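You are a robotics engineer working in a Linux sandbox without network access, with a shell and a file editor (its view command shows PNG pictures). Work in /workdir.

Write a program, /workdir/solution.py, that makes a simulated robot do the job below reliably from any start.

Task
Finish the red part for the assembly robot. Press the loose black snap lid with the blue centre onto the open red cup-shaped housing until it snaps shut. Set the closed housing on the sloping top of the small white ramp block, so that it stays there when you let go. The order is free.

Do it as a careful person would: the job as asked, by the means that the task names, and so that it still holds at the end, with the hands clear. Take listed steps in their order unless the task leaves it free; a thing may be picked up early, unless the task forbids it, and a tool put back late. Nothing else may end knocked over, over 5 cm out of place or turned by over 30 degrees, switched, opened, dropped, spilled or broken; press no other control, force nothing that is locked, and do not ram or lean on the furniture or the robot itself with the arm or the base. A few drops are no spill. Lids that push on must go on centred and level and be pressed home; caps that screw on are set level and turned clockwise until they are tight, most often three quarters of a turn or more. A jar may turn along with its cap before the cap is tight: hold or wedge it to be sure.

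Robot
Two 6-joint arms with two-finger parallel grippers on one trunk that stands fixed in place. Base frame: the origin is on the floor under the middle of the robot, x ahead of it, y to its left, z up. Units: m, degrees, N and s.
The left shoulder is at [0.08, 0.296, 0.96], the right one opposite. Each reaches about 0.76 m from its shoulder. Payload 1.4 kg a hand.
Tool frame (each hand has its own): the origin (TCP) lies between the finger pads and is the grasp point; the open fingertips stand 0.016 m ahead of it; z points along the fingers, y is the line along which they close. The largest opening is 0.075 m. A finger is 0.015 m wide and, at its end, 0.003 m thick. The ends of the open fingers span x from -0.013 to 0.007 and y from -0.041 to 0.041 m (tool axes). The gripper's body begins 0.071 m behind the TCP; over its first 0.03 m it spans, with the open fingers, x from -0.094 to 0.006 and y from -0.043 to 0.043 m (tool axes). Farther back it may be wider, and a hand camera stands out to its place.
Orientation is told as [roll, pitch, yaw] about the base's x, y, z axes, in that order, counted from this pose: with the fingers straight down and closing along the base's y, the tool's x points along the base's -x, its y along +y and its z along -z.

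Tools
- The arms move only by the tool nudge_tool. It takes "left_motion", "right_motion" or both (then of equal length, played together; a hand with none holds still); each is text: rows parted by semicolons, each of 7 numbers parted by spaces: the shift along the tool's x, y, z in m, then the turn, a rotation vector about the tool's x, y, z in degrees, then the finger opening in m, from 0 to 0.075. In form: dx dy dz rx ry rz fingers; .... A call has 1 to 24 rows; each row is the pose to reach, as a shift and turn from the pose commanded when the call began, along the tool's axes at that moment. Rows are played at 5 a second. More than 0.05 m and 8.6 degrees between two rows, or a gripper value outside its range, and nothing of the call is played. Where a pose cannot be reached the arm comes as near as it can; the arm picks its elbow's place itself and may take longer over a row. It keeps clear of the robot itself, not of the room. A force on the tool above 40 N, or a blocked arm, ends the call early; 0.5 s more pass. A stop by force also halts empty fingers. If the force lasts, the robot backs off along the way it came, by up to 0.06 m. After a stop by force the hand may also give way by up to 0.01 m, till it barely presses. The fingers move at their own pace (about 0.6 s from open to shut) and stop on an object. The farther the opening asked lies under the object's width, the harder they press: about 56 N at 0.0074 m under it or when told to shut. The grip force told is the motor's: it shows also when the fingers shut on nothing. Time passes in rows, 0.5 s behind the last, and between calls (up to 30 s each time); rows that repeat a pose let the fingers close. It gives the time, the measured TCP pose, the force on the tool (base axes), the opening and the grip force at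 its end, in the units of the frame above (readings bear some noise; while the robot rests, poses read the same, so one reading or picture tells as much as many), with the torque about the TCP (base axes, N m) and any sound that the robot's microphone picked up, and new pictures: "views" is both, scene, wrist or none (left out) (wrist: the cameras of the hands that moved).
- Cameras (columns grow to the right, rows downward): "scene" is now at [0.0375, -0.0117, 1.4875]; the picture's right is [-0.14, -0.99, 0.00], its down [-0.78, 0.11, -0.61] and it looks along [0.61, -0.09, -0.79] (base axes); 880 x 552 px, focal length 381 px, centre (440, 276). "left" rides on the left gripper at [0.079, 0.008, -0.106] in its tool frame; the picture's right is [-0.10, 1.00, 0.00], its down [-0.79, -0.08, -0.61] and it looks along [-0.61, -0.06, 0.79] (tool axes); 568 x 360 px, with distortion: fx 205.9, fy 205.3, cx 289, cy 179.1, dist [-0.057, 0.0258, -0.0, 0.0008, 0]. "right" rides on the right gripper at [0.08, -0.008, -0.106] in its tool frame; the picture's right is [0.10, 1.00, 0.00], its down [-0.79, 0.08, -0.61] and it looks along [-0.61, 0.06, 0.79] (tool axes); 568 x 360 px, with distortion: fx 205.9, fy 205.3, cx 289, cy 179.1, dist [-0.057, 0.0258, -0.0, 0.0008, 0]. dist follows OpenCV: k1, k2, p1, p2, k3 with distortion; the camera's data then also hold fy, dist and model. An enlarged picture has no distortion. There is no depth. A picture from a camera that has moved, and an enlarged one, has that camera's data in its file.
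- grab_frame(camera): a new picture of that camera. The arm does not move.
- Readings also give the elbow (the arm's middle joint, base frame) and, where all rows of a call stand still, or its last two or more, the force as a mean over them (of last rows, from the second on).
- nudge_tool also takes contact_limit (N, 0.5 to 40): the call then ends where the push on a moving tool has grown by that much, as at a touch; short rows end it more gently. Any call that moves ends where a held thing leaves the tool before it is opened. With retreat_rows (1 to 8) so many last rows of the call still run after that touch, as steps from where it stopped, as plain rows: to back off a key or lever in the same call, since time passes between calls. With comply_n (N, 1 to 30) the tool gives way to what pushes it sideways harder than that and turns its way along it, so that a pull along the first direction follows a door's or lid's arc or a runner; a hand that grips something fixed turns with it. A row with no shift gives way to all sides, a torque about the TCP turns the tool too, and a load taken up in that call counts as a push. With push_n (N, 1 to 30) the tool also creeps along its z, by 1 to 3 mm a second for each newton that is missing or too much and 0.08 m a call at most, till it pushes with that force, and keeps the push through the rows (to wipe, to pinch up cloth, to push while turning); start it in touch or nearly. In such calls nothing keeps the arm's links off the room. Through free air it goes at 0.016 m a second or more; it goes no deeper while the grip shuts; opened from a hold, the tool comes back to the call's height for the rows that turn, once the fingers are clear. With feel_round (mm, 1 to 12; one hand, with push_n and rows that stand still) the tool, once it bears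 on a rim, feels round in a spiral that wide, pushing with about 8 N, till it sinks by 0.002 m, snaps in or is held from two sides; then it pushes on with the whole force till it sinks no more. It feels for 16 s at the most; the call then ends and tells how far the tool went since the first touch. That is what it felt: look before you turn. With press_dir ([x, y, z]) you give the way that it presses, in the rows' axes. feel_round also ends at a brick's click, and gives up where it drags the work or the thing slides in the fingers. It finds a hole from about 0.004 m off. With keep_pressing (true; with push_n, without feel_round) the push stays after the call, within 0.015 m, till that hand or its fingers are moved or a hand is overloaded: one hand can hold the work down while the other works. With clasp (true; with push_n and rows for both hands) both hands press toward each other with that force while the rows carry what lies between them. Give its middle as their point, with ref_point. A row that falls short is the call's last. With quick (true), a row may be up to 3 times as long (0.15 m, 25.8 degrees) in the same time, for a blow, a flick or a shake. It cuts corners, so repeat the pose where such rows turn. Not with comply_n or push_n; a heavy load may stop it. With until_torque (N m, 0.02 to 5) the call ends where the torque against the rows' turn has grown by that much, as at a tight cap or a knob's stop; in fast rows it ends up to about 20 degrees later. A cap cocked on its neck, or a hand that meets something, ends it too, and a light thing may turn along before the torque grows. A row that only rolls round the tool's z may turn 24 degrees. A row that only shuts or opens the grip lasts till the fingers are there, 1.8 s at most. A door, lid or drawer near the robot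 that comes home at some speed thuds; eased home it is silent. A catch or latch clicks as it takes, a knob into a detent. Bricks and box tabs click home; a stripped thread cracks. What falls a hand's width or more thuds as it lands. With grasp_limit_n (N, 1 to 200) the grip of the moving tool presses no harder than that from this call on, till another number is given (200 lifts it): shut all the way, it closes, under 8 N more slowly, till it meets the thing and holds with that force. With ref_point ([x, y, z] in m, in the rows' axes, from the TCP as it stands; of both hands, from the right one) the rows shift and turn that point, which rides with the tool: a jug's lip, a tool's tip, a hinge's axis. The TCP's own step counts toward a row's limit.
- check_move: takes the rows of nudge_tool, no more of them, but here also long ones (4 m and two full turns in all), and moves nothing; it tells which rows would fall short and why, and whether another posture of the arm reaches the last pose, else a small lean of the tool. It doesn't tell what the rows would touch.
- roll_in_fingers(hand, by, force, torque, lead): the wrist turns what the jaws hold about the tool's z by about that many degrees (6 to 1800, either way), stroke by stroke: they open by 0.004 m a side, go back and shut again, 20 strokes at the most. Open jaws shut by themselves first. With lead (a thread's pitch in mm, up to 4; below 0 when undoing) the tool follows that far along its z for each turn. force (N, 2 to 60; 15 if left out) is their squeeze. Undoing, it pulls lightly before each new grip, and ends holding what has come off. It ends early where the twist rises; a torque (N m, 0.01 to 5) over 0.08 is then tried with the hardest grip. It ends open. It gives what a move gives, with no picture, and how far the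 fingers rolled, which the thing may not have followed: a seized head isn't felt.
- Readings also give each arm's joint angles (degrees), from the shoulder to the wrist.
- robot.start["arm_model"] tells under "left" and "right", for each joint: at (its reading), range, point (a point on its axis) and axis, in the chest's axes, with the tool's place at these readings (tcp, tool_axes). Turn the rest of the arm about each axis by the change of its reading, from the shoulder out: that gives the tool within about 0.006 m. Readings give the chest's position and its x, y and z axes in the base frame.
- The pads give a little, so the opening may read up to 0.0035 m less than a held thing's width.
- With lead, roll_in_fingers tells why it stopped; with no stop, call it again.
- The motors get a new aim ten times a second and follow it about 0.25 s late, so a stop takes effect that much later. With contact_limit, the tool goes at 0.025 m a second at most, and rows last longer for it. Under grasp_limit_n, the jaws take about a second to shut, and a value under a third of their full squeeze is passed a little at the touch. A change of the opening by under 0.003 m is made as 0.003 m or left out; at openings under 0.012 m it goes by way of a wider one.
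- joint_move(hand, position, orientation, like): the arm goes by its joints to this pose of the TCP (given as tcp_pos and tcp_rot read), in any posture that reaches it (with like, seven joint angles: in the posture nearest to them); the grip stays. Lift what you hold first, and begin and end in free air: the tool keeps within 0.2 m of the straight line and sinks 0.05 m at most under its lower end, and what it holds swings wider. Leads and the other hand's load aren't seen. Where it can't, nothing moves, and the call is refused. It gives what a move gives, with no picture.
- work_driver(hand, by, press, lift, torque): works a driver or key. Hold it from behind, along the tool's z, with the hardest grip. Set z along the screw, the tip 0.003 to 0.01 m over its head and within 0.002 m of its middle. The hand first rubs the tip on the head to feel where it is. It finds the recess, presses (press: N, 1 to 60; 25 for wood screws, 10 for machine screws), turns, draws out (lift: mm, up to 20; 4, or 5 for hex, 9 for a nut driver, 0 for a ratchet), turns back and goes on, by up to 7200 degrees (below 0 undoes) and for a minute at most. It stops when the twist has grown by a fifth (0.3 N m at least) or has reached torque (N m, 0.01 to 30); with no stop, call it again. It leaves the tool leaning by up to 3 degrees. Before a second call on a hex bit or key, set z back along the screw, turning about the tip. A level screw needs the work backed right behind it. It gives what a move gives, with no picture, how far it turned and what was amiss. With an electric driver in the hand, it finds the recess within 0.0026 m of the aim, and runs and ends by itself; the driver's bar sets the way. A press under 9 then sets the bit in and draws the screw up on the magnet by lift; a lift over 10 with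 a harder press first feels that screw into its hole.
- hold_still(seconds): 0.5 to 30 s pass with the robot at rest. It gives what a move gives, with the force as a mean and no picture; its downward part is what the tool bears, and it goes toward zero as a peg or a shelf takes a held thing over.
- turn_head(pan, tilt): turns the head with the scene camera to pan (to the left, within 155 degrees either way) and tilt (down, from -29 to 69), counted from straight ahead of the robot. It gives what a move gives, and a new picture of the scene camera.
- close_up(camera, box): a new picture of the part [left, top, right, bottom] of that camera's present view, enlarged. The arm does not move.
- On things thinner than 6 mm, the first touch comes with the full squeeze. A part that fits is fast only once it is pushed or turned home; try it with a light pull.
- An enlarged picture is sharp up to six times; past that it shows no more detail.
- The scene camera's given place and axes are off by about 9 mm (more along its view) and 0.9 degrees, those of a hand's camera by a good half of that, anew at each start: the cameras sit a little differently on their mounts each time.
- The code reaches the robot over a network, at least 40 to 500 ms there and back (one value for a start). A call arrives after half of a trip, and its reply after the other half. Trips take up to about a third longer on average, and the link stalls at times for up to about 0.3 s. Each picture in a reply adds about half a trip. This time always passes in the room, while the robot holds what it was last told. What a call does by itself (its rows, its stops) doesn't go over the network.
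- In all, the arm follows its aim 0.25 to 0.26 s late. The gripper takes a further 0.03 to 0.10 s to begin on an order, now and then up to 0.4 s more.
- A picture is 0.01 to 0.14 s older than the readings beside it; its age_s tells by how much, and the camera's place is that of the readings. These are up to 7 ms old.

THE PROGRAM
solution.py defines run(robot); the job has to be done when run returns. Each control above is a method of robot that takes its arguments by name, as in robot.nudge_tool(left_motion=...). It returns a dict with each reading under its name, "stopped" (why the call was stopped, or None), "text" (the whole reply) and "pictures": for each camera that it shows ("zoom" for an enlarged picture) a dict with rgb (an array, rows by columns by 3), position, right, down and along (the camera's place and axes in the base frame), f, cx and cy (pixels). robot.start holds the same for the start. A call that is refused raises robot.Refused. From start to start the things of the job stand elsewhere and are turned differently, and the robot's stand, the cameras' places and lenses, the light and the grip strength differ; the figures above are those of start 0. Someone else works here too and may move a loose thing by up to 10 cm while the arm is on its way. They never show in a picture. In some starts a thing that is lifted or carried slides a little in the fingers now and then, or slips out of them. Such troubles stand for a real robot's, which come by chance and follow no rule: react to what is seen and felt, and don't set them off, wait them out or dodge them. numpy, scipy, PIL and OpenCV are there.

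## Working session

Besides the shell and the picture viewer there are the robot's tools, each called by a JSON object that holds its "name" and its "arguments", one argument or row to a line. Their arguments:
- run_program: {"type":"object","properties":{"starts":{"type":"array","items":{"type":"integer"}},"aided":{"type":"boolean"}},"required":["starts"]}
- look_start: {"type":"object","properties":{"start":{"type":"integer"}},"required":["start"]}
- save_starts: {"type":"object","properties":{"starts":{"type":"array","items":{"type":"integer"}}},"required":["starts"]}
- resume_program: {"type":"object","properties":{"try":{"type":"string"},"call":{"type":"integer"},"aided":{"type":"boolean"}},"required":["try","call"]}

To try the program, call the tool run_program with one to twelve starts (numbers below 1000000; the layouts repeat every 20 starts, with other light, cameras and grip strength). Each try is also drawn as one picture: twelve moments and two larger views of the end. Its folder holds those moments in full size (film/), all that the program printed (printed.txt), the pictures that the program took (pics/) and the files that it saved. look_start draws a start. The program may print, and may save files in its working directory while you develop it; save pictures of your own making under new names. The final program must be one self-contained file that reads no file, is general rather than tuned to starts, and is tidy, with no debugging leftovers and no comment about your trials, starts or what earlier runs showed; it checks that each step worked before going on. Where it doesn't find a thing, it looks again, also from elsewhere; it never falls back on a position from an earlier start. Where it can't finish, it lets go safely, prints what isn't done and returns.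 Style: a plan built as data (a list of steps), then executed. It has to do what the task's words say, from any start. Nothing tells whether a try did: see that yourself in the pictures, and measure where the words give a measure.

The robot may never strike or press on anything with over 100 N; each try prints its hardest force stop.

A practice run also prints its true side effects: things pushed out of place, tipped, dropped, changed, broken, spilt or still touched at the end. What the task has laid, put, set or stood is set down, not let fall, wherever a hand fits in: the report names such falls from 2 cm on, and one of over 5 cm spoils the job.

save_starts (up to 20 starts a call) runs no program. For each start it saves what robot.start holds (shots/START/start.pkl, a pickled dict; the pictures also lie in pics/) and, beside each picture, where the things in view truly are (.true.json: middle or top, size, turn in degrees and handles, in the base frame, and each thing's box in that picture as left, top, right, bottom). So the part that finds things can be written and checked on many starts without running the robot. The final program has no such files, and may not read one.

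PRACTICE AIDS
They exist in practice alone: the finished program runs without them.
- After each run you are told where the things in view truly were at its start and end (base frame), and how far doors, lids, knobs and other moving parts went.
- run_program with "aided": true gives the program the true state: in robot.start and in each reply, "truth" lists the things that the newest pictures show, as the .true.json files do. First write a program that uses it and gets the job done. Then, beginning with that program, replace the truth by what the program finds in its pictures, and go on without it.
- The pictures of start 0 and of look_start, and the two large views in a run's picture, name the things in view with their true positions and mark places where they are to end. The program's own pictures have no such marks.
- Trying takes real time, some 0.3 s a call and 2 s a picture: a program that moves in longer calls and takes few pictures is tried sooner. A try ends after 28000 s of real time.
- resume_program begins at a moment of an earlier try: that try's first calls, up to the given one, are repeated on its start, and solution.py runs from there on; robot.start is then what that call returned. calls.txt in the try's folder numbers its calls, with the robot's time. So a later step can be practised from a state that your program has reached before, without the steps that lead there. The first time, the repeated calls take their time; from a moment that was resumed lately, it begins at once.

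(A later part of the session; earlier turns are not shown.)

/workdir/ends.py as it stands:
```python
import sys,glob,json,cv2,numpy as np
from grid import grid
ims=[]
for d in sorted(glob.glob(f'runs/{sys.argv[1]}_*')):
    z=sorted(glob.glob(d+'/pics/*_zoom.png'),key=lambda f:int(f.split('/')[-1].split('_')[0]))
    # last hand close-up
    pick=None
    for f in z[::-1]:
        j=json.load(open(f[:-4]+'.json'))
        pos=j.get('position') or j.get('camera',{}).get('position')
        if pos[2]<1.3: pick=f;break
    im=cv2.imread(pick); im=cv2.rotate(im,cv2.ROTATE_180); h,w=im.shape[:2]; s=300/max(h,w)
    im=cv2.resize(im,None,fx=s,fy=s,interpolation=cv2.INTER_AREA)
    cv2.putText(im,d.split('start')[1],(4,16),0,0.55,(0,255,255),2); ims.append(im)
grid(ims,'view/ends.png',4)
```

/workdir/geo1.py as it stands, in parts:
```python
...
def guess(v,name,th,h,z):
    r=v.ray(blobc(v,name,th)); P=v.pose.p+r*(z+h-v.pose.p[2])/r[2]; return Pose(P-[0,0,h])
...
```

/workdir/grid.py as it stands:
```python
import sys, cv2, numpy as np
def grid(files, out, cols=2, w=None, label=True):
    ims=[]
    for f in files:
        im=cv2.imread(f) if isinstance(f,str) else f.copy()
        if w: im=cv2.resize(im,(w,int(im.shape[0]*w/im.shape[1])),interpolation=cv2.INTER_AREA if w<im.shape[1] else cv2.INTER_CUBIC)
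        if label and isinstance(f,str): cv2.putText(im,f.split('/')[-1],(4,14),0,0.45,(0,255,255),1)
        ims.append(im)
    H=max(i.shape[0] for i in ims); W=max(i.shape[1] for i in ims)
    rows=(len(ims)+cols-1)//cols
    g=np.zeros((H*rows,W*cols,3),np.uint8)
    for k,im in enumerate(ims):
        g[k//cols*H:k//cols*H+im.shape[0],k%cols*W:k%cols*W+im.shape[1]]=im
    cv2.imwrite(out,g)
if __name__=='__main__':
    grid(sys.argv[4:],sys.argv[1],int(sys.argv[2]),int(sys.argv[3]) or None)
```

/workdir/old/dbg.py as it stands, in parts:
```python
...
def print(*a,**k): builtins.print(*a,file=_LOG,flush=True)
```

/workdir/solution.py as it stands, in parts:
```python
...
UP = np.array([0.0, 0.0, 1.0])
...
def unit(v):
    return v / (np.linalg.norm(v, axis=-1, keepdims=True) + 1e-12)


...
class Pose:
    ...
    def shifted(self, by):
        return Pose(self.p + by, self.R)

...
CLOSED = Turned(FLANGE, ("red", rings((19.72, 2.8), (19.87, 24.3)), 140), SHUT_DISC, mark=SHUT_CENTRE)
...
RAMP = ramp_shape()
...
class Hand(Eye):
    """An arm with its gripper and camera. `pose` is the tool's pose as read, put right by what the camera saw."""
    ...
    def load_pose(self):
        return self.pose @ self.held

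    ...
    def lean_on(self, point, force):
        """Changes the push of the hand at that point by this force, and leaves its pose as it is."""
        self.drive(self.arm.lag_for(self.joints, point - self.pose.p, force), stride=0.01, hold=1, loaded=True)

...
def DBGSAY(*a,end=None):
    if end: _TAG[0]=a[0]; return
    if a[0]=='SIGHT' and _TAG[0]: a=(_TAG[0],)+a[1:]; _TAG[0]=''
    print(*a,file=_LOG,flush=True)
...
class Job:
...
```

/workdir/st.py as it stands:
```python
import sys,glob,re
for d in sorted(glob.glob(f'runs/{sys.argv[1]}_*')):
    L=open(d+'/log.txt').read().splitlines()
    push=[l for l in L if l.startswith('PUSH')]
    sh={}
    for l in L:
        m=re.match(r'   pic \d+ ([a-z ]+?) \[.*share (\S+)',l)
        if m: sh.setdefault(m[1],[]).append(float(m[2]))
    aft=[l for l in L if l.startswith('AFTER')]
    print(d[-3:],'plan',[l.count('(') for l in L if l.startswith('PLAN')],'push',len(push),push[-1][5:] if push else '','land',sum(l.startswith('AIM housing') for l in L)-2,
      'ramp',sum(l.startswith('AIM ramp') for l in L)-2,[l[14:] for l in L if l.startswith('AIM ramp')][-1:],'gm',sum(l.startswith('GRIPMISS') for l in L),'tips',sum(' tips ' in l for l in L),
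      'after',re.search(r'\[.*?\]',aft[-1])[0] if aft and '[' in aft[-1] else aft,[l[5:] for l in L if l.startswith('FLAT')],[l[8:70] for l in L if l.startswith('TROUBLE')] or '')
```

{"name": "run_program", "arguments": {
  "starts": [293,294,295,304,305,306,307,308,309,310,311,312]
}}

```text
start 293: the program ran to its end; ended at 500 s after 282 calls; force stops 0; side effects: none; picture: runs/039_start293/film.png
truly, at the start (base frame, m): flanged housing middle [0.48, 0.004, 0.932], turned -56.0 degrees; steep ramp block middle [0.513, 0.176, 0.938], turned 158.0 degrees; card box middle [0.645, 0.338, 0.95], turned 21.0 degrees; snap lid middle [0.5, -0.173, 0.925], turned 0.0 degrees; bench scale tare button middle [0.594, -0.623, 0.939], slid to -0.0 (shut 0.0, open 0.002)
truly, at the end (base frame, m): flanged housing middle [0.505, 0.183, 0.951], turned -22.0 degrees; steep ramp block middle [0.512, 0.176, 0.938], turned 158.0 degrees; snap lid middle [0.5, 0.185, 0.964], turned 56.0 degrees; bench scale tare button middle [0.594, -0.623, 0.939], slid to -0.0 (shut 0.0, open 0.002); card box middle [0.645, 0.338, 0.95], turned 21.0 degrees; blue kit tray middle [0.665, -0.368, 0.926], turned 0.0 degrees; workpiece middle [0.665, -0.343, 0.936], turned 120.0 degrees; workpiece middle [0.499, 0.81, 0.933], turned 50.0 degrees; fixture board middle [0.669, 0.574, 0.923], turned 0.0 degrees
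truly, parts that move: bench scale tare button slides from 0 (shut) to 2 (open) mm: -0 at the start, -0 to -0 on the way, -0 at the end; feed belt key slides from 0 (shut) to 3 (open) mm: -0 at the start, -0 to -0 on the way, -0 at the end; place key slides from 0 (shut) to 3 (open) mm: -0 at the start, -0 to -0 on the way, -0 at the end
A step failed: the housing is hard to reach.
Done: the lid is snapped shut and the closed housing stands on the ramp.

start 294: the program ran to its end; ended at 111 s after 116 calls; force stops 0; side effects: none; picture: runs/039_start294/film.png
truly, at the start (base frame, m): flanged housing middle [0.534, 0.161, 0.932], turned -86.0 degrees; steep ramp block middle [0.438, 0.165, 0.938], turned 2.0 degrees; card box middle [0.645, 0.388, 0.95], turned 21.0 degrees; snap lid middle [0.5, 0.013, 0.925], turned 0.0 degrees; bench scale tare button middle [0.594, -0.437, 0.939], slid to -0.0 (shut 0.0, open 0.002)
truly, at the end (base frame, m): flanged housing middle [0.448, 0.163, 0.951], turned -81.0 degrees; steep ramp block middle [0.438, 0.165, 0.938], turned 2.0 degrees; snap lid middle [0.454, 0.164, 0.964], turned 24.0 degrees; bench scale tare button middle [0.594, -0.437, 0.939], slid to -0.0 (shut 0.0, open 0.002); card box middle [0.645, 0.388, 0.95], turned 21.0 degrees
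truly, parts that move: bench scale tare button slides from 0 (shut) to 2 (open) mm: -0 at the start, -0 to -0 on the way, -0 at the end
Done: the lid is snapped shut and the closed housing stands on the ramp.

start 295: the program ran to its end; ended at 293 s after 206 calls; force stops 0; side effects: none; picture: runs/039_start295/film.png
truly, at the start (base frame, m): flanged housing middle [0.508, 0.031, 0.932], turned -104.0 degrees; steep ramp block middle [0.559, 0.201, 0.938], turned -14.0 degrees; bench scale tare button middle [0.594, -0.531, 0.939], slid to -0.0 (shut 0.0, open 0.002); card box middle [0.645, 0.438, 0.95], turned 21.0 degrees; snap lid middle [0.5, -0.081, 0.925], turned 0.0 degrees
truly, at the end (base frame, m): flanged housing middle [0.568, 0.195, 0.951], turned -87.0 degrees; steep ramp block middle [0.56, 0.201, 0.938], turned -14.0 degrees; bench scale tare button middle [0.594, -0.531, 0.939], slid to -0.0 (shut 0.0, open 0.002); card box middle [0.645, 0.438, 0.95], turned 21.0 degrees; snap lid middle [0.573, 0.193, 0.964], turned 52.0 degrees; gauge probe middle [0.655, -0.625, 1.092], slid to -0.0 (shut 0.0, open 0.05)
truly, parts that move: bench scale tare button slides from 0 (shut) to 2 (open) mm: -0 at the start, -0 to -0 on the way, -0 at the end; feed belt key slides from 0 (shut) to 3 (open) mm: -0 at the start, -0 to -0 on the way, -0 at the end; gauge probe slides from 0 (shut) to 50 (open) mm: -0 at the start, -0 to -0 on the way, -0 at the end; place key slides from 0 (shut) to 3 (open) mm: -0 at the start, -0 to -0 on the way, -0 at the end; index key slides from 0 (shut) to 3 (open) mm: -0 at the start, -0 to -0 on the way, -0 at the end
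Done: the lid is snapped shut and the closed housing stands on the ramp.

start 304: the program ran to its end; ended at 262 s after 171 calls; force stops 0; side effects: none; picture: runs/039_start304/film.png
truly, at the start (base frame, m): flanged housing middle [0.476, -0.007, 0.932], turned -179.0 degrees; steep ramp block middle [0.489, 0.139, 0.938], turned -36.0 degrees; card box middle [0.645, 0.338, 0.95], turned 21.0 degrees; bench scale tare button middle [0.594, -0.624, 0.939], slid to -0.0 (shut 0.0, open 0.002); snap lid middle [0.5, -0.174, 0.925], turned 0.0 degrees
truly, at the end (base frame, m): flanged housing middle [0.495, 0.13, 0.951], turned -157.0 degrees; steep ramp block middle [0.49, 0.138, 0.938], turned -36.0 degrees; bench scale tare button middle [0.594, -0.624, 0.939], slid to -0.0 (shut 0.0, open 0.002); snap lid middle [0.5, 0.127, 0.964], turned 38.0 degrees; card box middle [0.645, 0.338, 0.95], turned 21.0 degrees; blue kit tray middle [0.665, -0.369, 0.926], turned 0.0 degrees; workpiece middle [0.499, 0.81, 0.933], turned 50.0 degrees; workpiece middle [0.665, -0.344, 0.936], turned 120.0 degrees
truly, parts that move: bench scale tare button slides from 0 (shut) to 2 (open) mm: -0 at the start, -0 to -0 on the way, -0 at the end; feed belt key slides from 0 (shut) to 3 (open) mm: -0 at the start, -0 to -0 on the way, -0 at the end; place key slides from 0 (shut) to 3 (open) mm: -0 at the start, -0 to -0 on the way, -0 at the end
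Done: the lid is snapped shut and the closed housing stands on the ramp.

start 305: the program ran to its end; ended at 162 s after 119 calls; force stops 0; side effects: none; picture: runs/039_start305/film.png
truly, at the start (base frame, m): flanged housing middle [0.423, 0.08, 0.932], turned 84.0 degrees; steep ramp block middle [0.49, 0.076, 0.938], turned -93.0 degrees; bench scale tare button middle [0.594, -0.518, 0.939], slid to -0.0 (shut 0.0, open 0.002); card box middle [0.645, 0.438, 0.95], turned 21.0 degrees; snap lid middle [0.5, -0.068, 0.925], turned 0.0 degrees
truly, at the end (base frame, m): flanged housing middle [0.488, 0.066, 0.951], turned 89.0 degrees; steep ramp block middle [0.49, 0.076, 0.938], turned -93.0 degrees; bench scale tare button middle [0.594, -0.518, 0.939], slid to -0.0 (shut 0.0, open 0.002); card box middle [0.645, 0.438, 0.95], turned 21.0 degrees
truly, parts that move: bench scale tare button slides from 0 (shut) to 2 (open) mm: -0 at the start, -0 to -0 on the way, -0 at the end; feed belt key slides from 0 (shut) to 3 (open) mm: -0 at the start, -0 to -0 on the way, -0 at the end; place key slides from 0 (shut) to 3 (open) mm: -0 at the start, -0 to -0 on the way, -0 at the end
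Done: the lid is snapped shut and the closed housing stands on the ramp.

start 306: the program ran to its end; ended at 182 s after 164 calls; force stops 0; side effects: none; picture: runs/039_start306/film.png
truly, at the start (base frame, m): flanged housing middle [0.487, 0.049, 0.932], turned 87.0 degrees; steep ramp block middle [0.47, 0.128, 0.938], turned -97.0 degrees; snap lid middle [0.55, -0.082, 0.925], turned 0.0 degrees; card box middle [0.695, 0.288, 0.95], turned 21.0 degrees; blue kit tray middle [0.715, -0.277, 0.926], turned 0.0 degrees; workpiece middle [0.715, -0.252, 0.936], turned 120.0 degrees; bench scale tare button middle [0.644, -0.532, 0.939], slid to -0.0 (shut 0.0, open 0.002)
truly, at the end (base frame, m): flanged housing middle [0.465, 0.118, 0.951], turned 109.0 degrees; steep ramp block middle [0.47, 0.127, 0.938], turned -97.0 degrees; bench scale tare button middle [0.644, -0.532, 0.939], slid to -0.0 (shut 0.0, open 0.002); snap lid middle [0.465, 0.113, 0.964], turned 35.0 degrees; workpiece middle [0.549, 0.76, 0.933], turned 50.0 degrees
truly, parts that move: bench scale tare button slides from 0 (shut) to 2 (open) mm: -0 at the start, -0 to -0 on the way, -0 at the end
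Done: the lid is snapped shut and the closed housing stands on the ramp.

start 307: the program ran to its end; ended at 135 s after 119 calls; force stops 0; side effects: none; picture: runs/039_start307/film.png
truly, at the start (base frame, m): flanged housing middle [0.483, -0.061, 0.932], turned 68.0 degrees; steep ramp block middle [0.518, 0.089, 0.938], turned 138.0 degrees; card box middle [0.645, 0.238, 0.95], turned 21.0 degrees; bench scale tare button middle [0.594, -0.61, 0.939], slid to -0.0 (shut 0.0, open 0.002); snap lid middle [0.5, -0.16, 0.925], turned 0.0 degrees; fixture board middle [0.669, 0.474, 0.923], turned 0.0 degrees
truly, at the end (base frame, m): flanged housing middle [0.515, 0.101, 0.951], turned 83.0 degrees; steep ramp block middle [0.517, 0.09, 0.938], turned 138.0 degrees; workpiece middle [0.499, 0.71, 0.933], turned 50.0 degrees; workpiece middle [0.473, 0.746, 0.933], turned 0.0 degrees; bench scale tare button middle [0.594, -0.61, 0.939], slid to -0.0 (shut 0.0, open 0.002); small plastic case middle [0.407, 0.568, 0.662], turned 0.0 degrees; blue kit tray middle [0.665, -0.355, 0.926], turned 0.0 degrees; fixture board middle [0.669, 0.474, 0.923], turned 0.0 degrees; workpiece middle [0.665, -0.33, 0.936], turned 120.0 degrees; bench scale middle [0.68, -0.555, 0.929], turned -90.0 degrees
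truly, parts that move: bench scale tare button slides from 0 (shut) to 2 (open) mm: -0 at the start, -0 to -0 on the way, -0 at the end
Done: the lid is snapped shut and the closed housing stands on the ramp.

start 308: the program ran to its end; ended at 221 s after 151 calls; force stops 0; side effects: none; picture: runs/039_start308/film.png
truly, at the start (base frame, m): flanged housing middle [0.531, -0.01, 0.932], turned -26.0 degrees; steep ramp block middle [0.452, 0.053, 0.938], turned -6.0 degrees; card box middle [0.645, 0.338, 0.95], turned 21.0 degrees; snap lid middle [0.5, -0.183, 0.925], turned 0.0 degrees; bench scale tare button middle [0.594, -0.633, 0.939], slid to -0.0 (shut 0.0, open 0.002); blue kit tray middle [0.665, -0.378, 0.926], turned 0.0 degrees
truly, at the end (base frame, m): flanged housing middle [0.461, 0.048, 0.951], turned -6.0 degrees; steep ramp block middle [0.452, 0.053, 0.938], turned -6.0 degrees; bench scale tare button middle [0.594, -0.633, 0.939], slid to -0.0 (shut 0.0, open 0.002); card box middle [0.645, 0.338, 0.95], turned 21.0 degrees; workpiece middle [0.499, 0.81, 0.933], turned 50.0 degrees; blue kit tray middle [0.665, -0.378, 0.926], turned 0.0 degrees; workpiece middle [0.665, -0.353, 0.936], turned 120.0 degrees; fixture board middle [0.669, 0.574, 0.923], turned 0.0 degrees; small plastic case middle [0.407, 0.668, 0.662], turned 0.0 degrees
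truly, parts that move: bench scale tare button slides from 0 (shut) to 2 (open) mm: -0 at the start, -0 to -0 on the way, -0 at the end; feed belt key slides from 0 (shut) to 3 (open) mm: -0 at the start, -0 to -0 on the way, -0 at the end; place key slides from 0 (shut) to 3 (open) mm: -0 at the start, -0 to -0 on the way, -0 at the end
Done: the lid is snapped shut and the closed housing stands on the ramp.

start 309: the program ran to its end; ended at 263 s after 175 calls; force stops 0; side effects: none; picture: runs/039_start309/film.png
truly, at the start (base frame, m): flanged housing middle [0.497, -0.052, 0.932], turned 106.0 degrees; steep ramp block middle [0.485, 0.156, 0.938], turned 56.0 degrees; card box middle [0.645, 0.338, 0.95], turned 21.0 degrees; snap lid middle [0.5, -0.125, 0.925], turned 0.0 degrees
truly, at the end (base frame, m): flanged housing middle [0.497, 0.16, 0.951], turned 126.0 degrees; steep ramp block middle [0.485, 0.157, 0.938], turned 56.0 degrees; bench scale tare button middle [0.594, -0.575, 0.939], slid to -0.0 (shut 0.0, open 0.002); snap lid middle [0.5, 0.165, 0.964], turned 28.0 degrees; card box middle [0.645, 0.338, 0.95], turned 21.0 degrees; workpiece middle [0.499, 0.81, 0.933], turned 50.0 degrees; bench scale middle [0.68, -0.52, 0.929], turned -90.0 degrees; fixture board middle [0.669, 0.574, 0.923], turned 0.0 degrees
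truly, parts that move: bench scale tare button slides from 0 (shut) to 2 (open) mm: -0 at the start, -0 to -0 on the way, -0 at the end; feed belt key slides from 0 (shut) to 3 (open) mm: -0 at the start, -0 to -0 on the way, -0 at the end
A step failed: the housing is not where it was.
Done: the lid is snapped shut and the closed housing stands on the ramp.

start 310: the program ran to its end; ended at 179 s after 120 calls; force stops 0; side effects: none; picture: runs/039_start310/film.png
truly, at the start (base frame, m): flanged housing middle [0.49, -0.06, 0.932], turned -90.0 degrees; steep ramp block middle [0.497, 0.088, 0.938], turned -134.0 degrees; card box middle [0.645, 0.338, 0.95], turned 21.0 degrees; snap lid middle [0.5, -0.171, 0.925], turned 0.0 degrees; bench scale tare button middle [0.594, -0.621, 0.939], slid to -0.0 (shut 0.0, open 0.002)
truly, at the end (base frame, m): flanged housing middle [0.486, 0.085, 0.951], turned -75.0 degrees; steep ramp block middle [0.497, 0.087, 0.938], turned -134.0 degrees; bench scale tare button middle [0.594, -0.621, 0.939], slid to -0.0 (shut 0.0, open 0.002); card box middle [0.645, 0.338, 0.95], turned 21.0 degrees; blue kit tray middle [0.665, -0.366, 0.926], turned 0.0 degrees; workpiece middle [0.665, -0.341, 0.936], turned 120.0 degrees; workpiece middle [0.499, 0.81, 0.933], turned 50.0 degrees; fixture board middle [0.669, 0.574, 0.923], turned 0.0 degrees; snap lid middle [0.482, 0.081, 0.964], turned 24.0 degrees; bench scale middle [0.68, -0.566, 0.929], turned -90.0 degrees
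truly, parts that move: bench scale tare button slides from 0 (shut) to 2 (open) mm: -0 at the start, -0 to -0 on the way, -0 at the end; feed belt key slides from 0 (shut) to 3 (open) mm: -0 at the start, -0 to -0 on the way, -0 at the end; place key slides from 0 (shut) to 3 (open) mm: -0 at the start, -0 to -0 on the way, -0 at the end
Done: the lid is snapped shut and the closed housing stands on the ramp.

start 311: the program ran to its end; ended at 149 s after 149 calls; force stops 0; side effects: none; picture: runs/039_start311/film.png
truly, at the start (base frame, m): flanged housing middle [0.476, 0.08, 0.932], turned 39.0 degrees; steep ramp block middle [0.515, 0.195, 0.938], turned 92.0 degrees; card box middle [0.645, 0.238, 0.95], turned 21.0 degrees; bench scale tare button middle [0.594, -0.579, 0.939], slid to -0.0 (shut 0.0, open 0.002); fixture board middle [0.669, 0.474, 0.923], turned 0.0 degrees; snap lid middle [0.5, -0.129, 0.925], turned 0.0 degrees
truly, at the end (base frame, m): flanged housing middle [0.518, 0.205, 0.951], turned 49.0 degrees; steep ramp block middle [0.515, 0.195, 0.938], turned 92.0 degrees; workpiece middle [0.499, 0.71, 0.933], turned 50.0 degrees; workpiece middle [0.473, 0.746, 0.933], turned 0.0 degrees; bench scale tare button middle [0.594, -0.579, 0.939], slid to -0.0 (shut 0.0, open 0.002); snap lid middle [0.518, 0.21, 0.964], turned 45.0 degrees; small plastic case middle [0.407, 0.568, 0.662], turned 0.0 degrees; fixture board middle [0.669, 0.474, 0.923], turned 0.0 degrees; bench scale middle [0.68, -0.524, 0.929], turned -90.0 degrees; blue kit tray middle [0.665, -0.324, 0.926], turned 0.0 degrees; workpiece middle [0.665, -0.299, 0.936], turned 120.0 degrees
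truly, parts that move: bench scale tare button slides from 0 (shut) to 2 (open) mm: -0 at the start, -0 to -0 on the way, -0 at the end
Done: the lid is snapped shut and the closed housing stands on the ramp.

start 312: the program ran to its end; ended at 175 s after 142 calls; force stops 0; side effects: none; picture: runs/039_start312/film.png
truly, at the start (base frame, m): flanged housing middle [0.539, 0.066, 0.932], turned -66.0 degrees; steep ramp block middle [0.429, 0.203, 0.938], turned -93.0 degrees; card box middle [0.645, 0.288, 0.95], turned 21.0 degrees; bench scale tare button middle [0.594, -0.553, 0.939], slid to -0.0 (shut 0.0, open 0.002); fixture board middle [0.669, 0.524, 0.923], turned 0.0 degrees
truly, at the end (base frame, m): flanged housing middle [0.424, 0.194, 0.951], turned -48.0 degrees; steep ramp block middle [0.429, 0.203, 0.938], turned -93.0 degrees; snap lid middle [0.424, 0.188, 0.964], turned 48.0 degrees; bench scale tare button middle [0.594, -0.553, 0.939], slid to -0.0 (shut 0.0, open 0.002); workpiece middle [0.499, 0.76, 0.933], turned 50.0 degrees; workpiece middle [0.473, 0.796, 0.933], turned 0.0 degrees; small plastic case middle [0.407, 0.618, 0.662], turned 0.0 degrees; fixture board middle [0.669, 0.524, 0.923], turned 0.0 degrees; bench scale middle [0.68, -0.498, 0.929], turned -90.0 degrees; card box middle [0.645, 0.288, 0.95], turned 21.0 degrees
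truly, parts that move: bench scale tare button slides from 0 (shut) to 2 (open) mm: -0 at the start, -0 to -0 on the way, -0 at the end
Done: the lid is snapped shut and the closed housing stands on the ramp.
```

```bash
cd /workdir && export OMP_NUM_THREADS=1; python3 st.py 039; grep -c "pop" runs/039_*/log.txt; python3 ends.py 039; for s in 293 304 307; do echo == $s; sed -n '/STEP set_on_ramp/,/ONRAMP/p' runs/039_start$s/log.txt | grep -E "SIGHT|FLAT|ONRAMP|ARRIVE" | cut -c1-130; done
```

```text
293 plan [2, 3] push 6 16.0 True land 10 ramp 2 ['0.0'] gm 7 tips 4 after [ 0.31 -0.01 -0.18] ['[ 0.6  0.5 -0. ] 1.7 0.6 0.81'] ['the housing is hard to reach']
294 plan [2] push 3 18.0 True land 1 ramp 1 ['4.0'] gm 9 tips 2 after [ 0.14  0.01 -0.09] ['[ 0.5  2.4 -0.6] 2.0 0.2 0.7'] 
295 plan [3] push 6 22.0 True land 6 ramp 2 ['8.0'] gm 7 tips 4 after [ 0.16 -0.02 -0.06] ['[ 0.8  0.  -0.8] 0.4 -0.6 0.71'] 
304 plan [2] push 6 18.0 True land 4 ramp 3 ['0.0'] gm 8 tips 4 after [-0.13 -0.05  0.16] ['[ 1.2  0.7 -1.3] 0.4 -1.1 0.78'] 
305 plan [2] push 2 18.0 True land 4 ramp 1 ['0.0'] gm 6 tips 2 after [-0.26  0.09  0.01] ['[ 0.   2.6 -0.4] 0.1 -0.4 0.77'] 
306 plan [3] push 3 16.0 True land 2 ramp 1 ['0.0'] gm 9 tips 6 after [-0.34 -0.06  0.31] ['[ 0.2  0.5 -0.5] 0.2 -0.5 0.77'] 
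307 plan [2] push 1 18.0 True land 9 ramp 1 ['0.0'] gm 4 tips 5 after [ 0.14 -0.01 -0.04] ['[ 2.  -2.1  1.7] 0.8 2.1 0.82'] 
308 plan [3] push 2 18.0 True land 1 ramp 1 ['0.0'] gm 9 tips 4 after [ 0.59  0.03 -0.34] ['[ 0.2 -0.3 -0.5] 1.9 0.3 0.76'] 
309 plan [2, 2] push 3 20.0 True land 2 ramp 1 ['0.0'] gm 13 tips 4 after [ 0.15 -0.01  0.01] ['[ 0.1 -3.5 -0.6] 0.6 -0.3 0.72'] ['the housing is not where it was']
310 plan [2] push 1 16.0 True land 3 ramp 1 ['0.0'] gm 10 tips 4 after [-0.08 -0.01  0.14] ['[-0.2 -1.7 -0.6] 0.3 -0.5 0.88'] 
311 plan [3] push 1 18.0 True land 5 ramp 1 ['0.0'] gm 8 tips 5 after [ 0.48 -0.04 -0.25] ['[-0.1  0.9 -0.3] 0.5 -0.1 0.74'] 
312 plan [3] push 1 22.0 True land 1 ramp 1 ['0.0'] gm 11 tips 4 after [ 0.35  0.01 -0.17] ['[ 0.1 -0.2 -0.6] 0.1 -0.5 0.77'] 
runs/039_start293/log.txt:0
runs/039_start294/log.txt:0
runs/039_start295/log.txt:0
runs/039_start304/log.txt:0
runs/039_start305/log.txt:0
runs/039_start306/log.txt:0
runs/039_start307/log.txt:0
runs/039_start308/log.txt:0
runs/039_start309/log.txt:0
runs/039_start310/log.txt:0
runs/039_start311/log.txt:0
runs/039_start312/log.txt:0
== 293
ARRIVE ramp [ 2. -2. -2.]
SIGHT ramp rtz [ 1.41  1.91 14.36] ang 1.0 tip in part [ 0.3 -0.3 27.5] g 28.1 skew [-2.5  1.7  1.7]
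SIGHT ramp rtz [ 3.1  -0.65 11.3 ] ang 0.1 tip in part [ 0.3 -0.4 27.4] g 28.2 skew [-2.5  2.2  1.7]
SIGHT ramp rtz [-0.06 -0.82 11.37] ang 0.2 tip in part [ 0.3 -0.3 27.4] g 28.1 skew [-2.5  2.3  1.6]
SIGHT ramp rtz [-0.1  -0.66  4.51] ang 0.8 tip in part [ 0.4 -0.4 27.4] g 28.1 skew [-2.5  2.4  1.7]
SIGHT ramp rtz [ 0.15 -0.58  0.28] ang 1.2 tip in part [ 0.4 -0.4 27.4] g 28.1 skew [-2.5  2.5  1.6]
FLAT [ 0.6  0.5 -0. ] 1.7 0.6 0.81
ONRAMP [ 0.2 -1.3  0.6]
== 304
ARRIVE ramp [-3.  2. -1.]
SIGHT ramp rtz [ 0.95  1.46 16.96] ang 0.6 tip in part [ 1.1 -0.9 28.1] g 40.2 skew [-0.7  0.1  1.2]
SIGHT ramp rtz [-2.17  3.01 10.26] ang 0.1 tip in part [ 1.3 -0.9 28. ] g 40.3 skew [-0.6 -0.1  1.2]
SIGHT ramp rtz [ 1.13  1.29 10.29] ang 0.3 tip in part [ 1.2 -0.9 28. ] g 40.4 skew [-0.2  0.3  1.1]
SIGHT ramp rtz [1.61 1.21 4.05] ang 0.9 tip in part [ 1.3 -0.9 28. ] g 40.4 skew [-0.2  0.4  1.1]
SIGHT ramp rtz [1.98 1.11 0.8 ] ang 1.2 tip in part [ 1.3 -0.9 28. ] g 40.4 skew [-0.2  0.3  1.1]
SIGHT ramp rtz [3.06 1.33 6.47] ang 0.5 tip in part [ 1.2 -0.9 28. ] g 40.4 skew [-0.4  0.4  1.2]
SIGHT ramp rtz [ 1.2   0.76 10.84] ang 0.3 tip in part [ 1.2 -0.9 28. ] g 40.3 skew [-0.3  0.4  1.1]
SIGHT ramp rtz [1.06 0.84 5.64] ang 0.4 tip in part [ 1.2 -1.  28. ] g 40.3 skew [-0.3  0.3  1.1]
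SIGHT ramp rtz [ 0.47  0.94 -1.02] ang 1.3 tip in part [ 1.2 -0.8 28. ] g 40.3 skew [-0.3  0.2  1.1]
FLAT [ 1.2  0.7 -1.3] 0.4 -1.1 0.78
ONRAMP [ 2.7  1.4 -0.7]
== 307
ARRIVE ramp [ 3.  0. -1.]
SIGHT ramp rtz [-0.22 -0.14 16.9 ] ang 1.0 tip in part [-1.   1.2 28. ] g 34.1 skew [-3.8  0.5  3.8]
SIGHT ramp rtz [-1.16  0.17 11.24] ang 0.5 tip in part [-0.9  1.1 28. ] g 34.1 skew [-3.9  0.9  4. ]
SIGHT ramp rtz [-1.32  0.4   2.37] ang 1.5 tip in part [-0.9  1.  27.9] g 33.9 skew [-4.   1.3  4. ]
FLAT [ 2.  -2.1  1.7] 0.8 2.1 0.82
ONRAMP [-0.1 -0.7 -0.7]
```

View /workdir/view/ends.png

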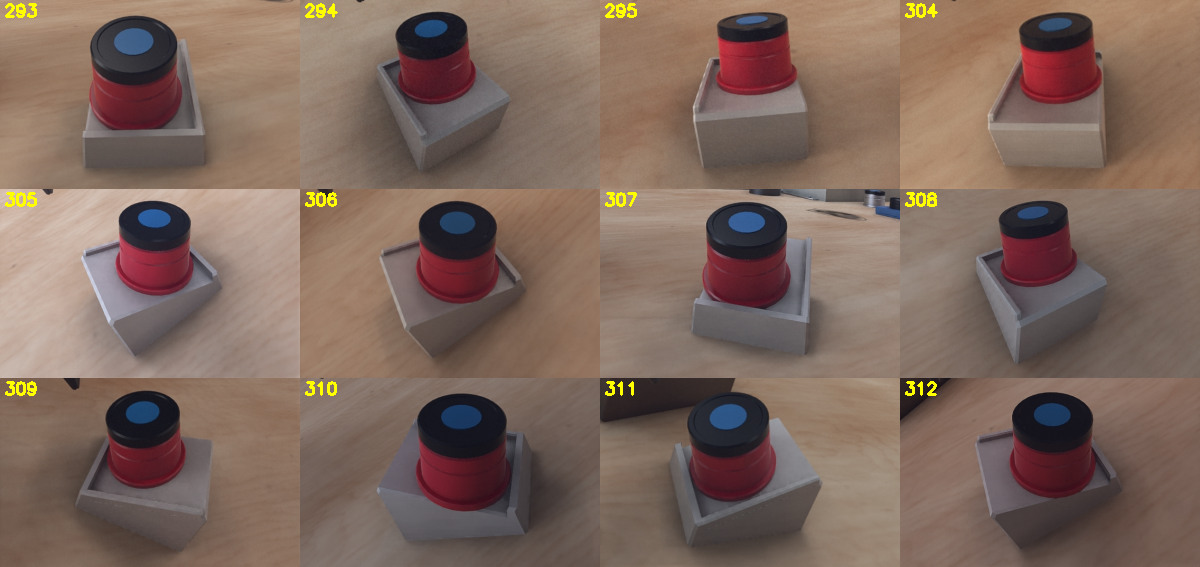

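```bash
cd /workdir && for k in housing ramp; do grep -h "^SIGHT $k" runs/039_*/log.txt | sed 's/.*tip in part \[\(.*\)\] g .*/\1/' | python3 -c "
import sys,numpy as np
A=np.array([[float(v) for v in l.split()] for l in sys.stdin]); print(np.percentile(A,[0,5,50,95,100],axis=0).round(1).T)"; done; grep -h -B1 "STEP set_on_ramp" runs/039_*/log.txt | grep -c pic; for s in 293 294 295 304 305 306 307 308 309 310 311 312; do sed -n '/STEP pick .* closed housing ramp/,/STEP set_on_ramp/p' runs/039_start$s/log.txt | grep GRIPMISS | tail -1 | tr '\n' ' '; grep "^SIGHT ramp" runs/039_start$s/log.txt | head -1 | sed 's/.*tip in part//'; done
cat > exp8.py <<'E'


# ---- TEST: first press is faked and the lid 'pops' at the lift; the ramp is seen 8 mm too far
_FAKE = [0]
_push = Job.push
def _fpush(self, hand):
    if _FAKE[0] == 0:
        _FAKE[0] = 1
        hand.lean_on(hand.load_pose.p, -UP * 4); hand.lean_on(hand.load_pose.p, UP * 4)
        self.sounds.append("snap"); DBGSAY("FAKE snap")
        return True
    return _push(self, hand)
Job.push = _fpush
_check = Job.check_load
def _fcheck(self, hand, view=None):
    if _FAKE[0] in (1, 2) and hand.load is CLOSED:
        _FAKE[0] += 1
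        if _FAKE[0] == 3:
            self.sounds.append("pop"); DBGSAY("FAKE pop")
    return _check(self, hand, view)
Job.check_load = _fcheck
_spot = Hand.spot
def _fspot(self, view, shape, guess, radius, before=(), any_turn=False):
    biased = shape is RAMP and self.load is CLOSED
    off = unit(guess.p - view.pose.p) * 0.009 * biased
    pose, share = _spot(self, view, shape, guess.shifted(-off * (radius < 0.03)), radius, before, any_turn)
    return pose.shifted(off), share
Hand.spot = _fspot
E
cat exp8.py >> solution.py
```

```text
[[-1.7 -1.   0.5  2.4  2.4]
 [-1.5 -1.3  0.   1.2  1.3]
 [ 1.9  2.3  4.2  5.9  6. ]]
[[-1.  -0.8  0.4  1.3  1.3]
 [-1.  -0.9 -0.4  0.9  1.2]
 [25.8 26.2 27.4 30.4 30.4]]
12
GRIPMISS [-0.6  0.2 -1. ]  [ 0.3 -0.3 27.5] g 28.1 skew [-2.5  1.7  1.7]
GRIPMISS [-1.3  0.5  0.3]  [ 1.2 -0.2 27.1] g 27.1 skew [1.5 1.1 0.2]
GRIPMISS [ 0.7 -0.7 -0.4]  [-0.8  0.8 30.4] g 45.4 skew [ 0.5 -3.8 -0.1]
GRIPMISS [-1.5  0.3 -1. ]  [ 1.1 -0.9 28.1] g 40.2 skew [-0.7  0.1  1.2]
GRIPMISS [-0.8  0.1  0.4]  [ 1.3 -0.8 26.8] g 30.7 skew [-1.  -2.6 -0. ]
GRIPMISS [-0.4  0.1 -0.4]  [-0.2  0.1 27.3] g 27.3 skew [-1.5  0.1  0.9]
GRIPMISS [ 0.8 -1.1 -0.6]  [-1.   1.2 28. ] g 34.1 skew [-3.8  0.5  3.8]
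GRIPMISS [ 0.1 -0.7  0.4]  [-0.6  0.5 25.9] g 39.7 skew [ 3.2 -2.4 -1.9]
GRIPMISS [-0.6  1.8 -0.7]  [ 1.3 -0.9 26.4] g 25.8 skew [ 0.4  0.6 -0.3]
GRIPMISS [-0.1  0.9  0.7]  [ 0.7 -0.5 26.4] g 30.8 skew [ 4.7  1.3 -5. ]
GRIPMISS [ 0.2 -0.  -0.7]  [-0.1  0.2 27.7] g 27.5 skew [-3.1 -6.5  1.9]
GRIPMISS [-0.2  0.6  0.3]  [ 0.4 -0.4 26.8] g 27.5 skew [ 2.6 -1.5 -1.8]
```

{"name": "run_program", "arguments": {
  "starts": [313,314,316,317,318,319]
}}

```text
start 313: the program ran to its end; ended at 397 s after 327 calls; force stops 0; side effects: none; picture: runs/040_start313/film.png
truly, at the start (base frame, m): flanged housing middle [0.48, 0.004, 0.932], turned -56.0 degrees; steep ramp block middle [0.513, 0.176, 0.938], turned 158.0 degrees; card box middle [0.645, 0.338, 0.95], turned 21.0 degrees; snap lid middle [0.5, -0.173, 0.925], turned 0.0 degrees; bench scale tare button middle [0.594, -0.623, 0.939], slid to -0.0 (shut 0.0, open 0.002)
truly, at the end (base frame, m): flanged housing middle [0.515, 0.183, 0.951], turned -33.0 degrees; steep ramp block middle [0.522, 0.174, 0.938], turned 157.0 degrees; snap lid middle [0.51, 0.185, 0.964], turned 49.0 degrees; bench scale tare button middle [0.594, -0.623, 0.939], slid to -0.0 (shut 0.0, open 0.002); card box middle [0.645, 0.338, 0.95], turned 21.0 degrees; blue kit tray middle [0.665, -0.368, 0.926], turned 0.0 degrees; workpiece middle [0.665, -0.343, 0.936], turned 120.0 degrees; workpiece middle [0.499, 0.81, 0.933], turned 50.0 degrees; fixture board middle [0.669, 0.574, 0.923], turned 0.0 degrees
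truly, parts that move: bench scale tare button slides from 0 (shut) to 2 (open) mm: -0 at the start, -0 to -0 on the way, -0 at the end; feed belt key slides from 0 (shut) to 3 (open) mm: -0 at the start, -0 to -0 on the way, -0 at the end; place key slides from 0 (shut) to 3 (open) mm: -0 at the start, -0 to -0 on the way, -0 at the end
A step failed: the lid has popped off the housing.
A step failed: the ramp gives way under the closed housing.
Done: the lid is snapped shut and the closed housing stands on the ramp.

start 314: the program ran to its end; ended at 597 s after 505 calls; force stops 0; side effects: none; picture: runs/040_start314/film.png
truly, at the start (base frame, m): flanged housing middle [0.534, 0.161, 0.932], turned -86.0 degrees; steep ramp block middle [0.438, 0.165, 0.938], turned 2.0 degrees; card box middle [0.645, 0.388, 0.95], turned 21.0 degrees; snap lid middle [0.5, 0.013, 0.925], turned 0.0 degrees; bench scale tare button middle [0.594, -0.437, 0.939], slid to -0.0 (shut 0.0, open 0.002)
truly, at the end (base frame, m): flanged housing middle [0.43, 0.171, 0.951], turned -92.0 degrees; steep ramp block middle [0.42, 0.179, 0.938], turned -1.0 degrees; snap lid middle [0.435, 0.171, 0.964], turned 8.0 degrees; bench scale tare button middle [0.594, -0.437, 0.939], slid to -0.0 (shut 0.0, open 0.002); card box middle [0.645, 0.388, 0.95], turned 21.0 degrees
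truly, parts that move: bench scale tare button slides from 0 (shut) to 2 (open) mm: -0 at the start, -0 to -0 on the way, -0 at the end
A step failed: the lid has popped off the housing.
A step failed: the lid does not come down on the middle of the housing.
A step failed: the ramp gives way under the closed housing.
Done: the lid is snapped shut and the closed housing stands on the ramp.

start 316: the program ran to its end; ended at 506 s after 460 calls; force stops 0; side effects: none; picture: runs/040_start316/film.png
truly, at the start (base frame, m): flanged housing middle [0.498, 0.092, 0.932], turned -173.0 degrees; steep ramp block middle [0.492, 0.36, 0.938], turned -34.0 degrees; snap lid middle [0.5, 0.025, 0.925], turned 0.0 degrees; card box middle [0.645, 0.388, 0.95], turned 21.0 degrees; bench scale tare button middle [0.594, -0.425, 0.939], slid to -0.0 (shut 0.0, open 0.002)
truly, at the end (base frame, m): flanged housing middle [0.493, 0.366, 0.951], turned -136.0 degrees; steep ramp block middle [0.485, 0.372, 0.938], turned -36.0 degrees; snap lid middle [0.497, 0.362, 0.964], turned 41.0 degrees; bench scale tare button middle [0.594, -0.425, 0.939], slid to -0.0 (shut 0.0, open 0.002); card box middle [0.645, 0.388, 0.95], turned 21.0 degrees
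truly, parts that move: bench scale tare button slides from 0 (shut) to 2 (open) mm: -0 at the start, -0 to -0 on the way, -0 at the end
A step failed: the housing seems to have been moved.
A step failed: the fingers do not settle round the lid.
A step failed: the lid has popped off the housing.
A step failed: the ramp gives way under the closed housing.
Done: the lid is snapped shut and the closed housing stands on the ramp.

start 317: the program ran to its end; ended at 379 s after 371 calls; force stops 0; side effects: none; picture: runs/040_start317/film.png
truly, at the start (base frame, m): flanged housing middle [0.502, -0.059, 0.932], turned 82.0 degrees; steep ramp block middle [0.52, 0.049, 0.938], turned 23.0 degrees; card box middle [0.645, 0.238, 0.95], turned 21.0 degrees; fixture board middle [0.669, 0.474, 0.923], turned 0.0 degrees; snap lid middle [0.5, -0.135, 0.925], turned 0.0 degrees
truly, at the end (base frame, m): flanged housing middle [0.527, 0.04, 0.951], turned 107.0 degrees; steep ramp block middle [0.513, 0.047, 0.938], turned 24.0 degrees; workpiece middle [0.499, 0.71, 0.933], turned 50.0 degrees; bench scale tare button middle [0.594, -0.585, 0.939], slid to -0.0 (shut 0.0, open 0.002); workpiece middle [0.473, 0.746, 0.933], turned 0.0 degrees; small plastic case middle [0.407, 0.568, 0.662], turned 0.0 degrees; fixture board middle [0.669, 0.474, 0.923], turned 0.0 degrees; blue kit tray middle [0.665, -0.33, 0.926], turned 0.0 degrees; bench scale middle [0.68, -0.53, 0.929], turned -90.0 degrees; workpiece middle [0.665, -0.305, 0.936], turned 120.0 degrees
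truly, parts that move: bench scale tare button slides from 0 (shut) to 2 (open) mm: -0 at the start, -0 to -0 on the way, -0 at the end
A step failed: the lid has popped off the housing.
A step failed: the ramp gives way under the closed housing.
Done: the lid is snapped shut and the closed housing stands on the ramp.

start 318: the program ran to its end; ended at 532 s after 392 calls; force stops 0; side effects: none; picture: runs/040_start318/film.png
truly, at the start (base frame, m): flanged housing middle [0.56, 0.097, 0.932], turned -35.0 degrees; steep ramp block middle [0.432, 0.126, 0.938], turned -175.0 degrees; card box middle [0.645, 0.338, 0.95], turned 21.0 degrees; bench scale tare button middle [0.594, -0.515, 0.939], slid to -0.0 (shut 0.0, open 0.002); snap lid middle [0.5, -0.065, 0.925], turned 0.0 degrees
truly, at the end (base frame, m): flanged housing middle [0.441, 0.117, 0.951], turned -41.0 degrees; steep ramp block middle [0.452, 0.113, 0.938], turned -171.0 degrees; bench scale tare button middle [0.594, -0.515, 0.939], slid to -0.0 (shut 0.0, open 0.002); snap lid middle [0.436, 0.116, 0.964], turned 44.0 degrees; card box middle [0.645, 0.338, 0.95], turned 21.0 degrees; bench scale middle [0.68, -0.46, 0.929], turned -90.0 degrees; fixture board middle [0.669, 0.574, 0.923], turned 0.0 degrees
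truly, parts that move: bench scale tare button slides from 0 (shut) to 2 (open) mm: -0 at the start, -0 to -0 on the way, -0 at the end
A step failed: the lid has popped off the housing.
A step failed: the ramp gives way under the closed housing.
A step failed: the ramp gives way under the closed housing.
Done: the lid is snapped shut and the closed housing stands on the ramp.

start 319: the program ran to its end; ended at 596 s after 466 calls; force stops 0; side effects: none; picture: runs/040_start319/film.png
truly, at the start (base frame, m): flanged housing middle [0.456, -0.086, 0.932], turned -138.0 degrees; steep ramp block middle [0.495, 0.101, 0.938], turned -64.0 degrees; card box middle [0.645, 0.338, 0.95], turned 21.0 degrees; snap lid middle [0.5, -0.187, 0.925], turned 0.0 degrees; bench scale tare button middle [0.594, -0.637, 0.939], slid to -0.0 (shut 0.0, open 0.002)
truly, at the end (base frame, m): flanged housing middle [0.493, 0.11, 0.952], turned -112.0 degrees; steep ramp block middle [0.488, 0.119, 0.938], turned -63.0 degrees; bench scale tare button middle [0.594, -0.637, 0.939], slid to -0.0 (shut 0.0, open 0.002); card box middle [0.645, 0.338, 0.95], turned 21.0 degrees; workpiece middle [0.499, 0.81, 0.933], turned 50.0 degrees; snap lid middle [0.494, 0.105, 0.966], turned 32.0 degrees; fixture board middle [0.669, 0.574, 0.923], turned 0.0 degrees; blue kit tray middle [0.665, -0.382, 0.926], turned 0.0 degrees
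truly, parts that move: bench scale tare button slides from 0 (shut) to 2 (open) mm: -0 at the start, -0 to -0 on the way, -0 at the end; feed belt key slides from 0 (shut) to 3 (open) mm: -0 at the start, -0 to -0 on the way, -0 at the end; place key slides from 0 (shut) to 3 (open) mm: -0 at the start, -0 to -0 on the way, -0 at the end
A step failed: the lid has popped off the housing.
A step failed: the ramp gives way under the closed housing.
A step failed: the ramp gives way under the closed housing.
Done: the lid is snapped shut and the closed housing stands on the ramp.
```

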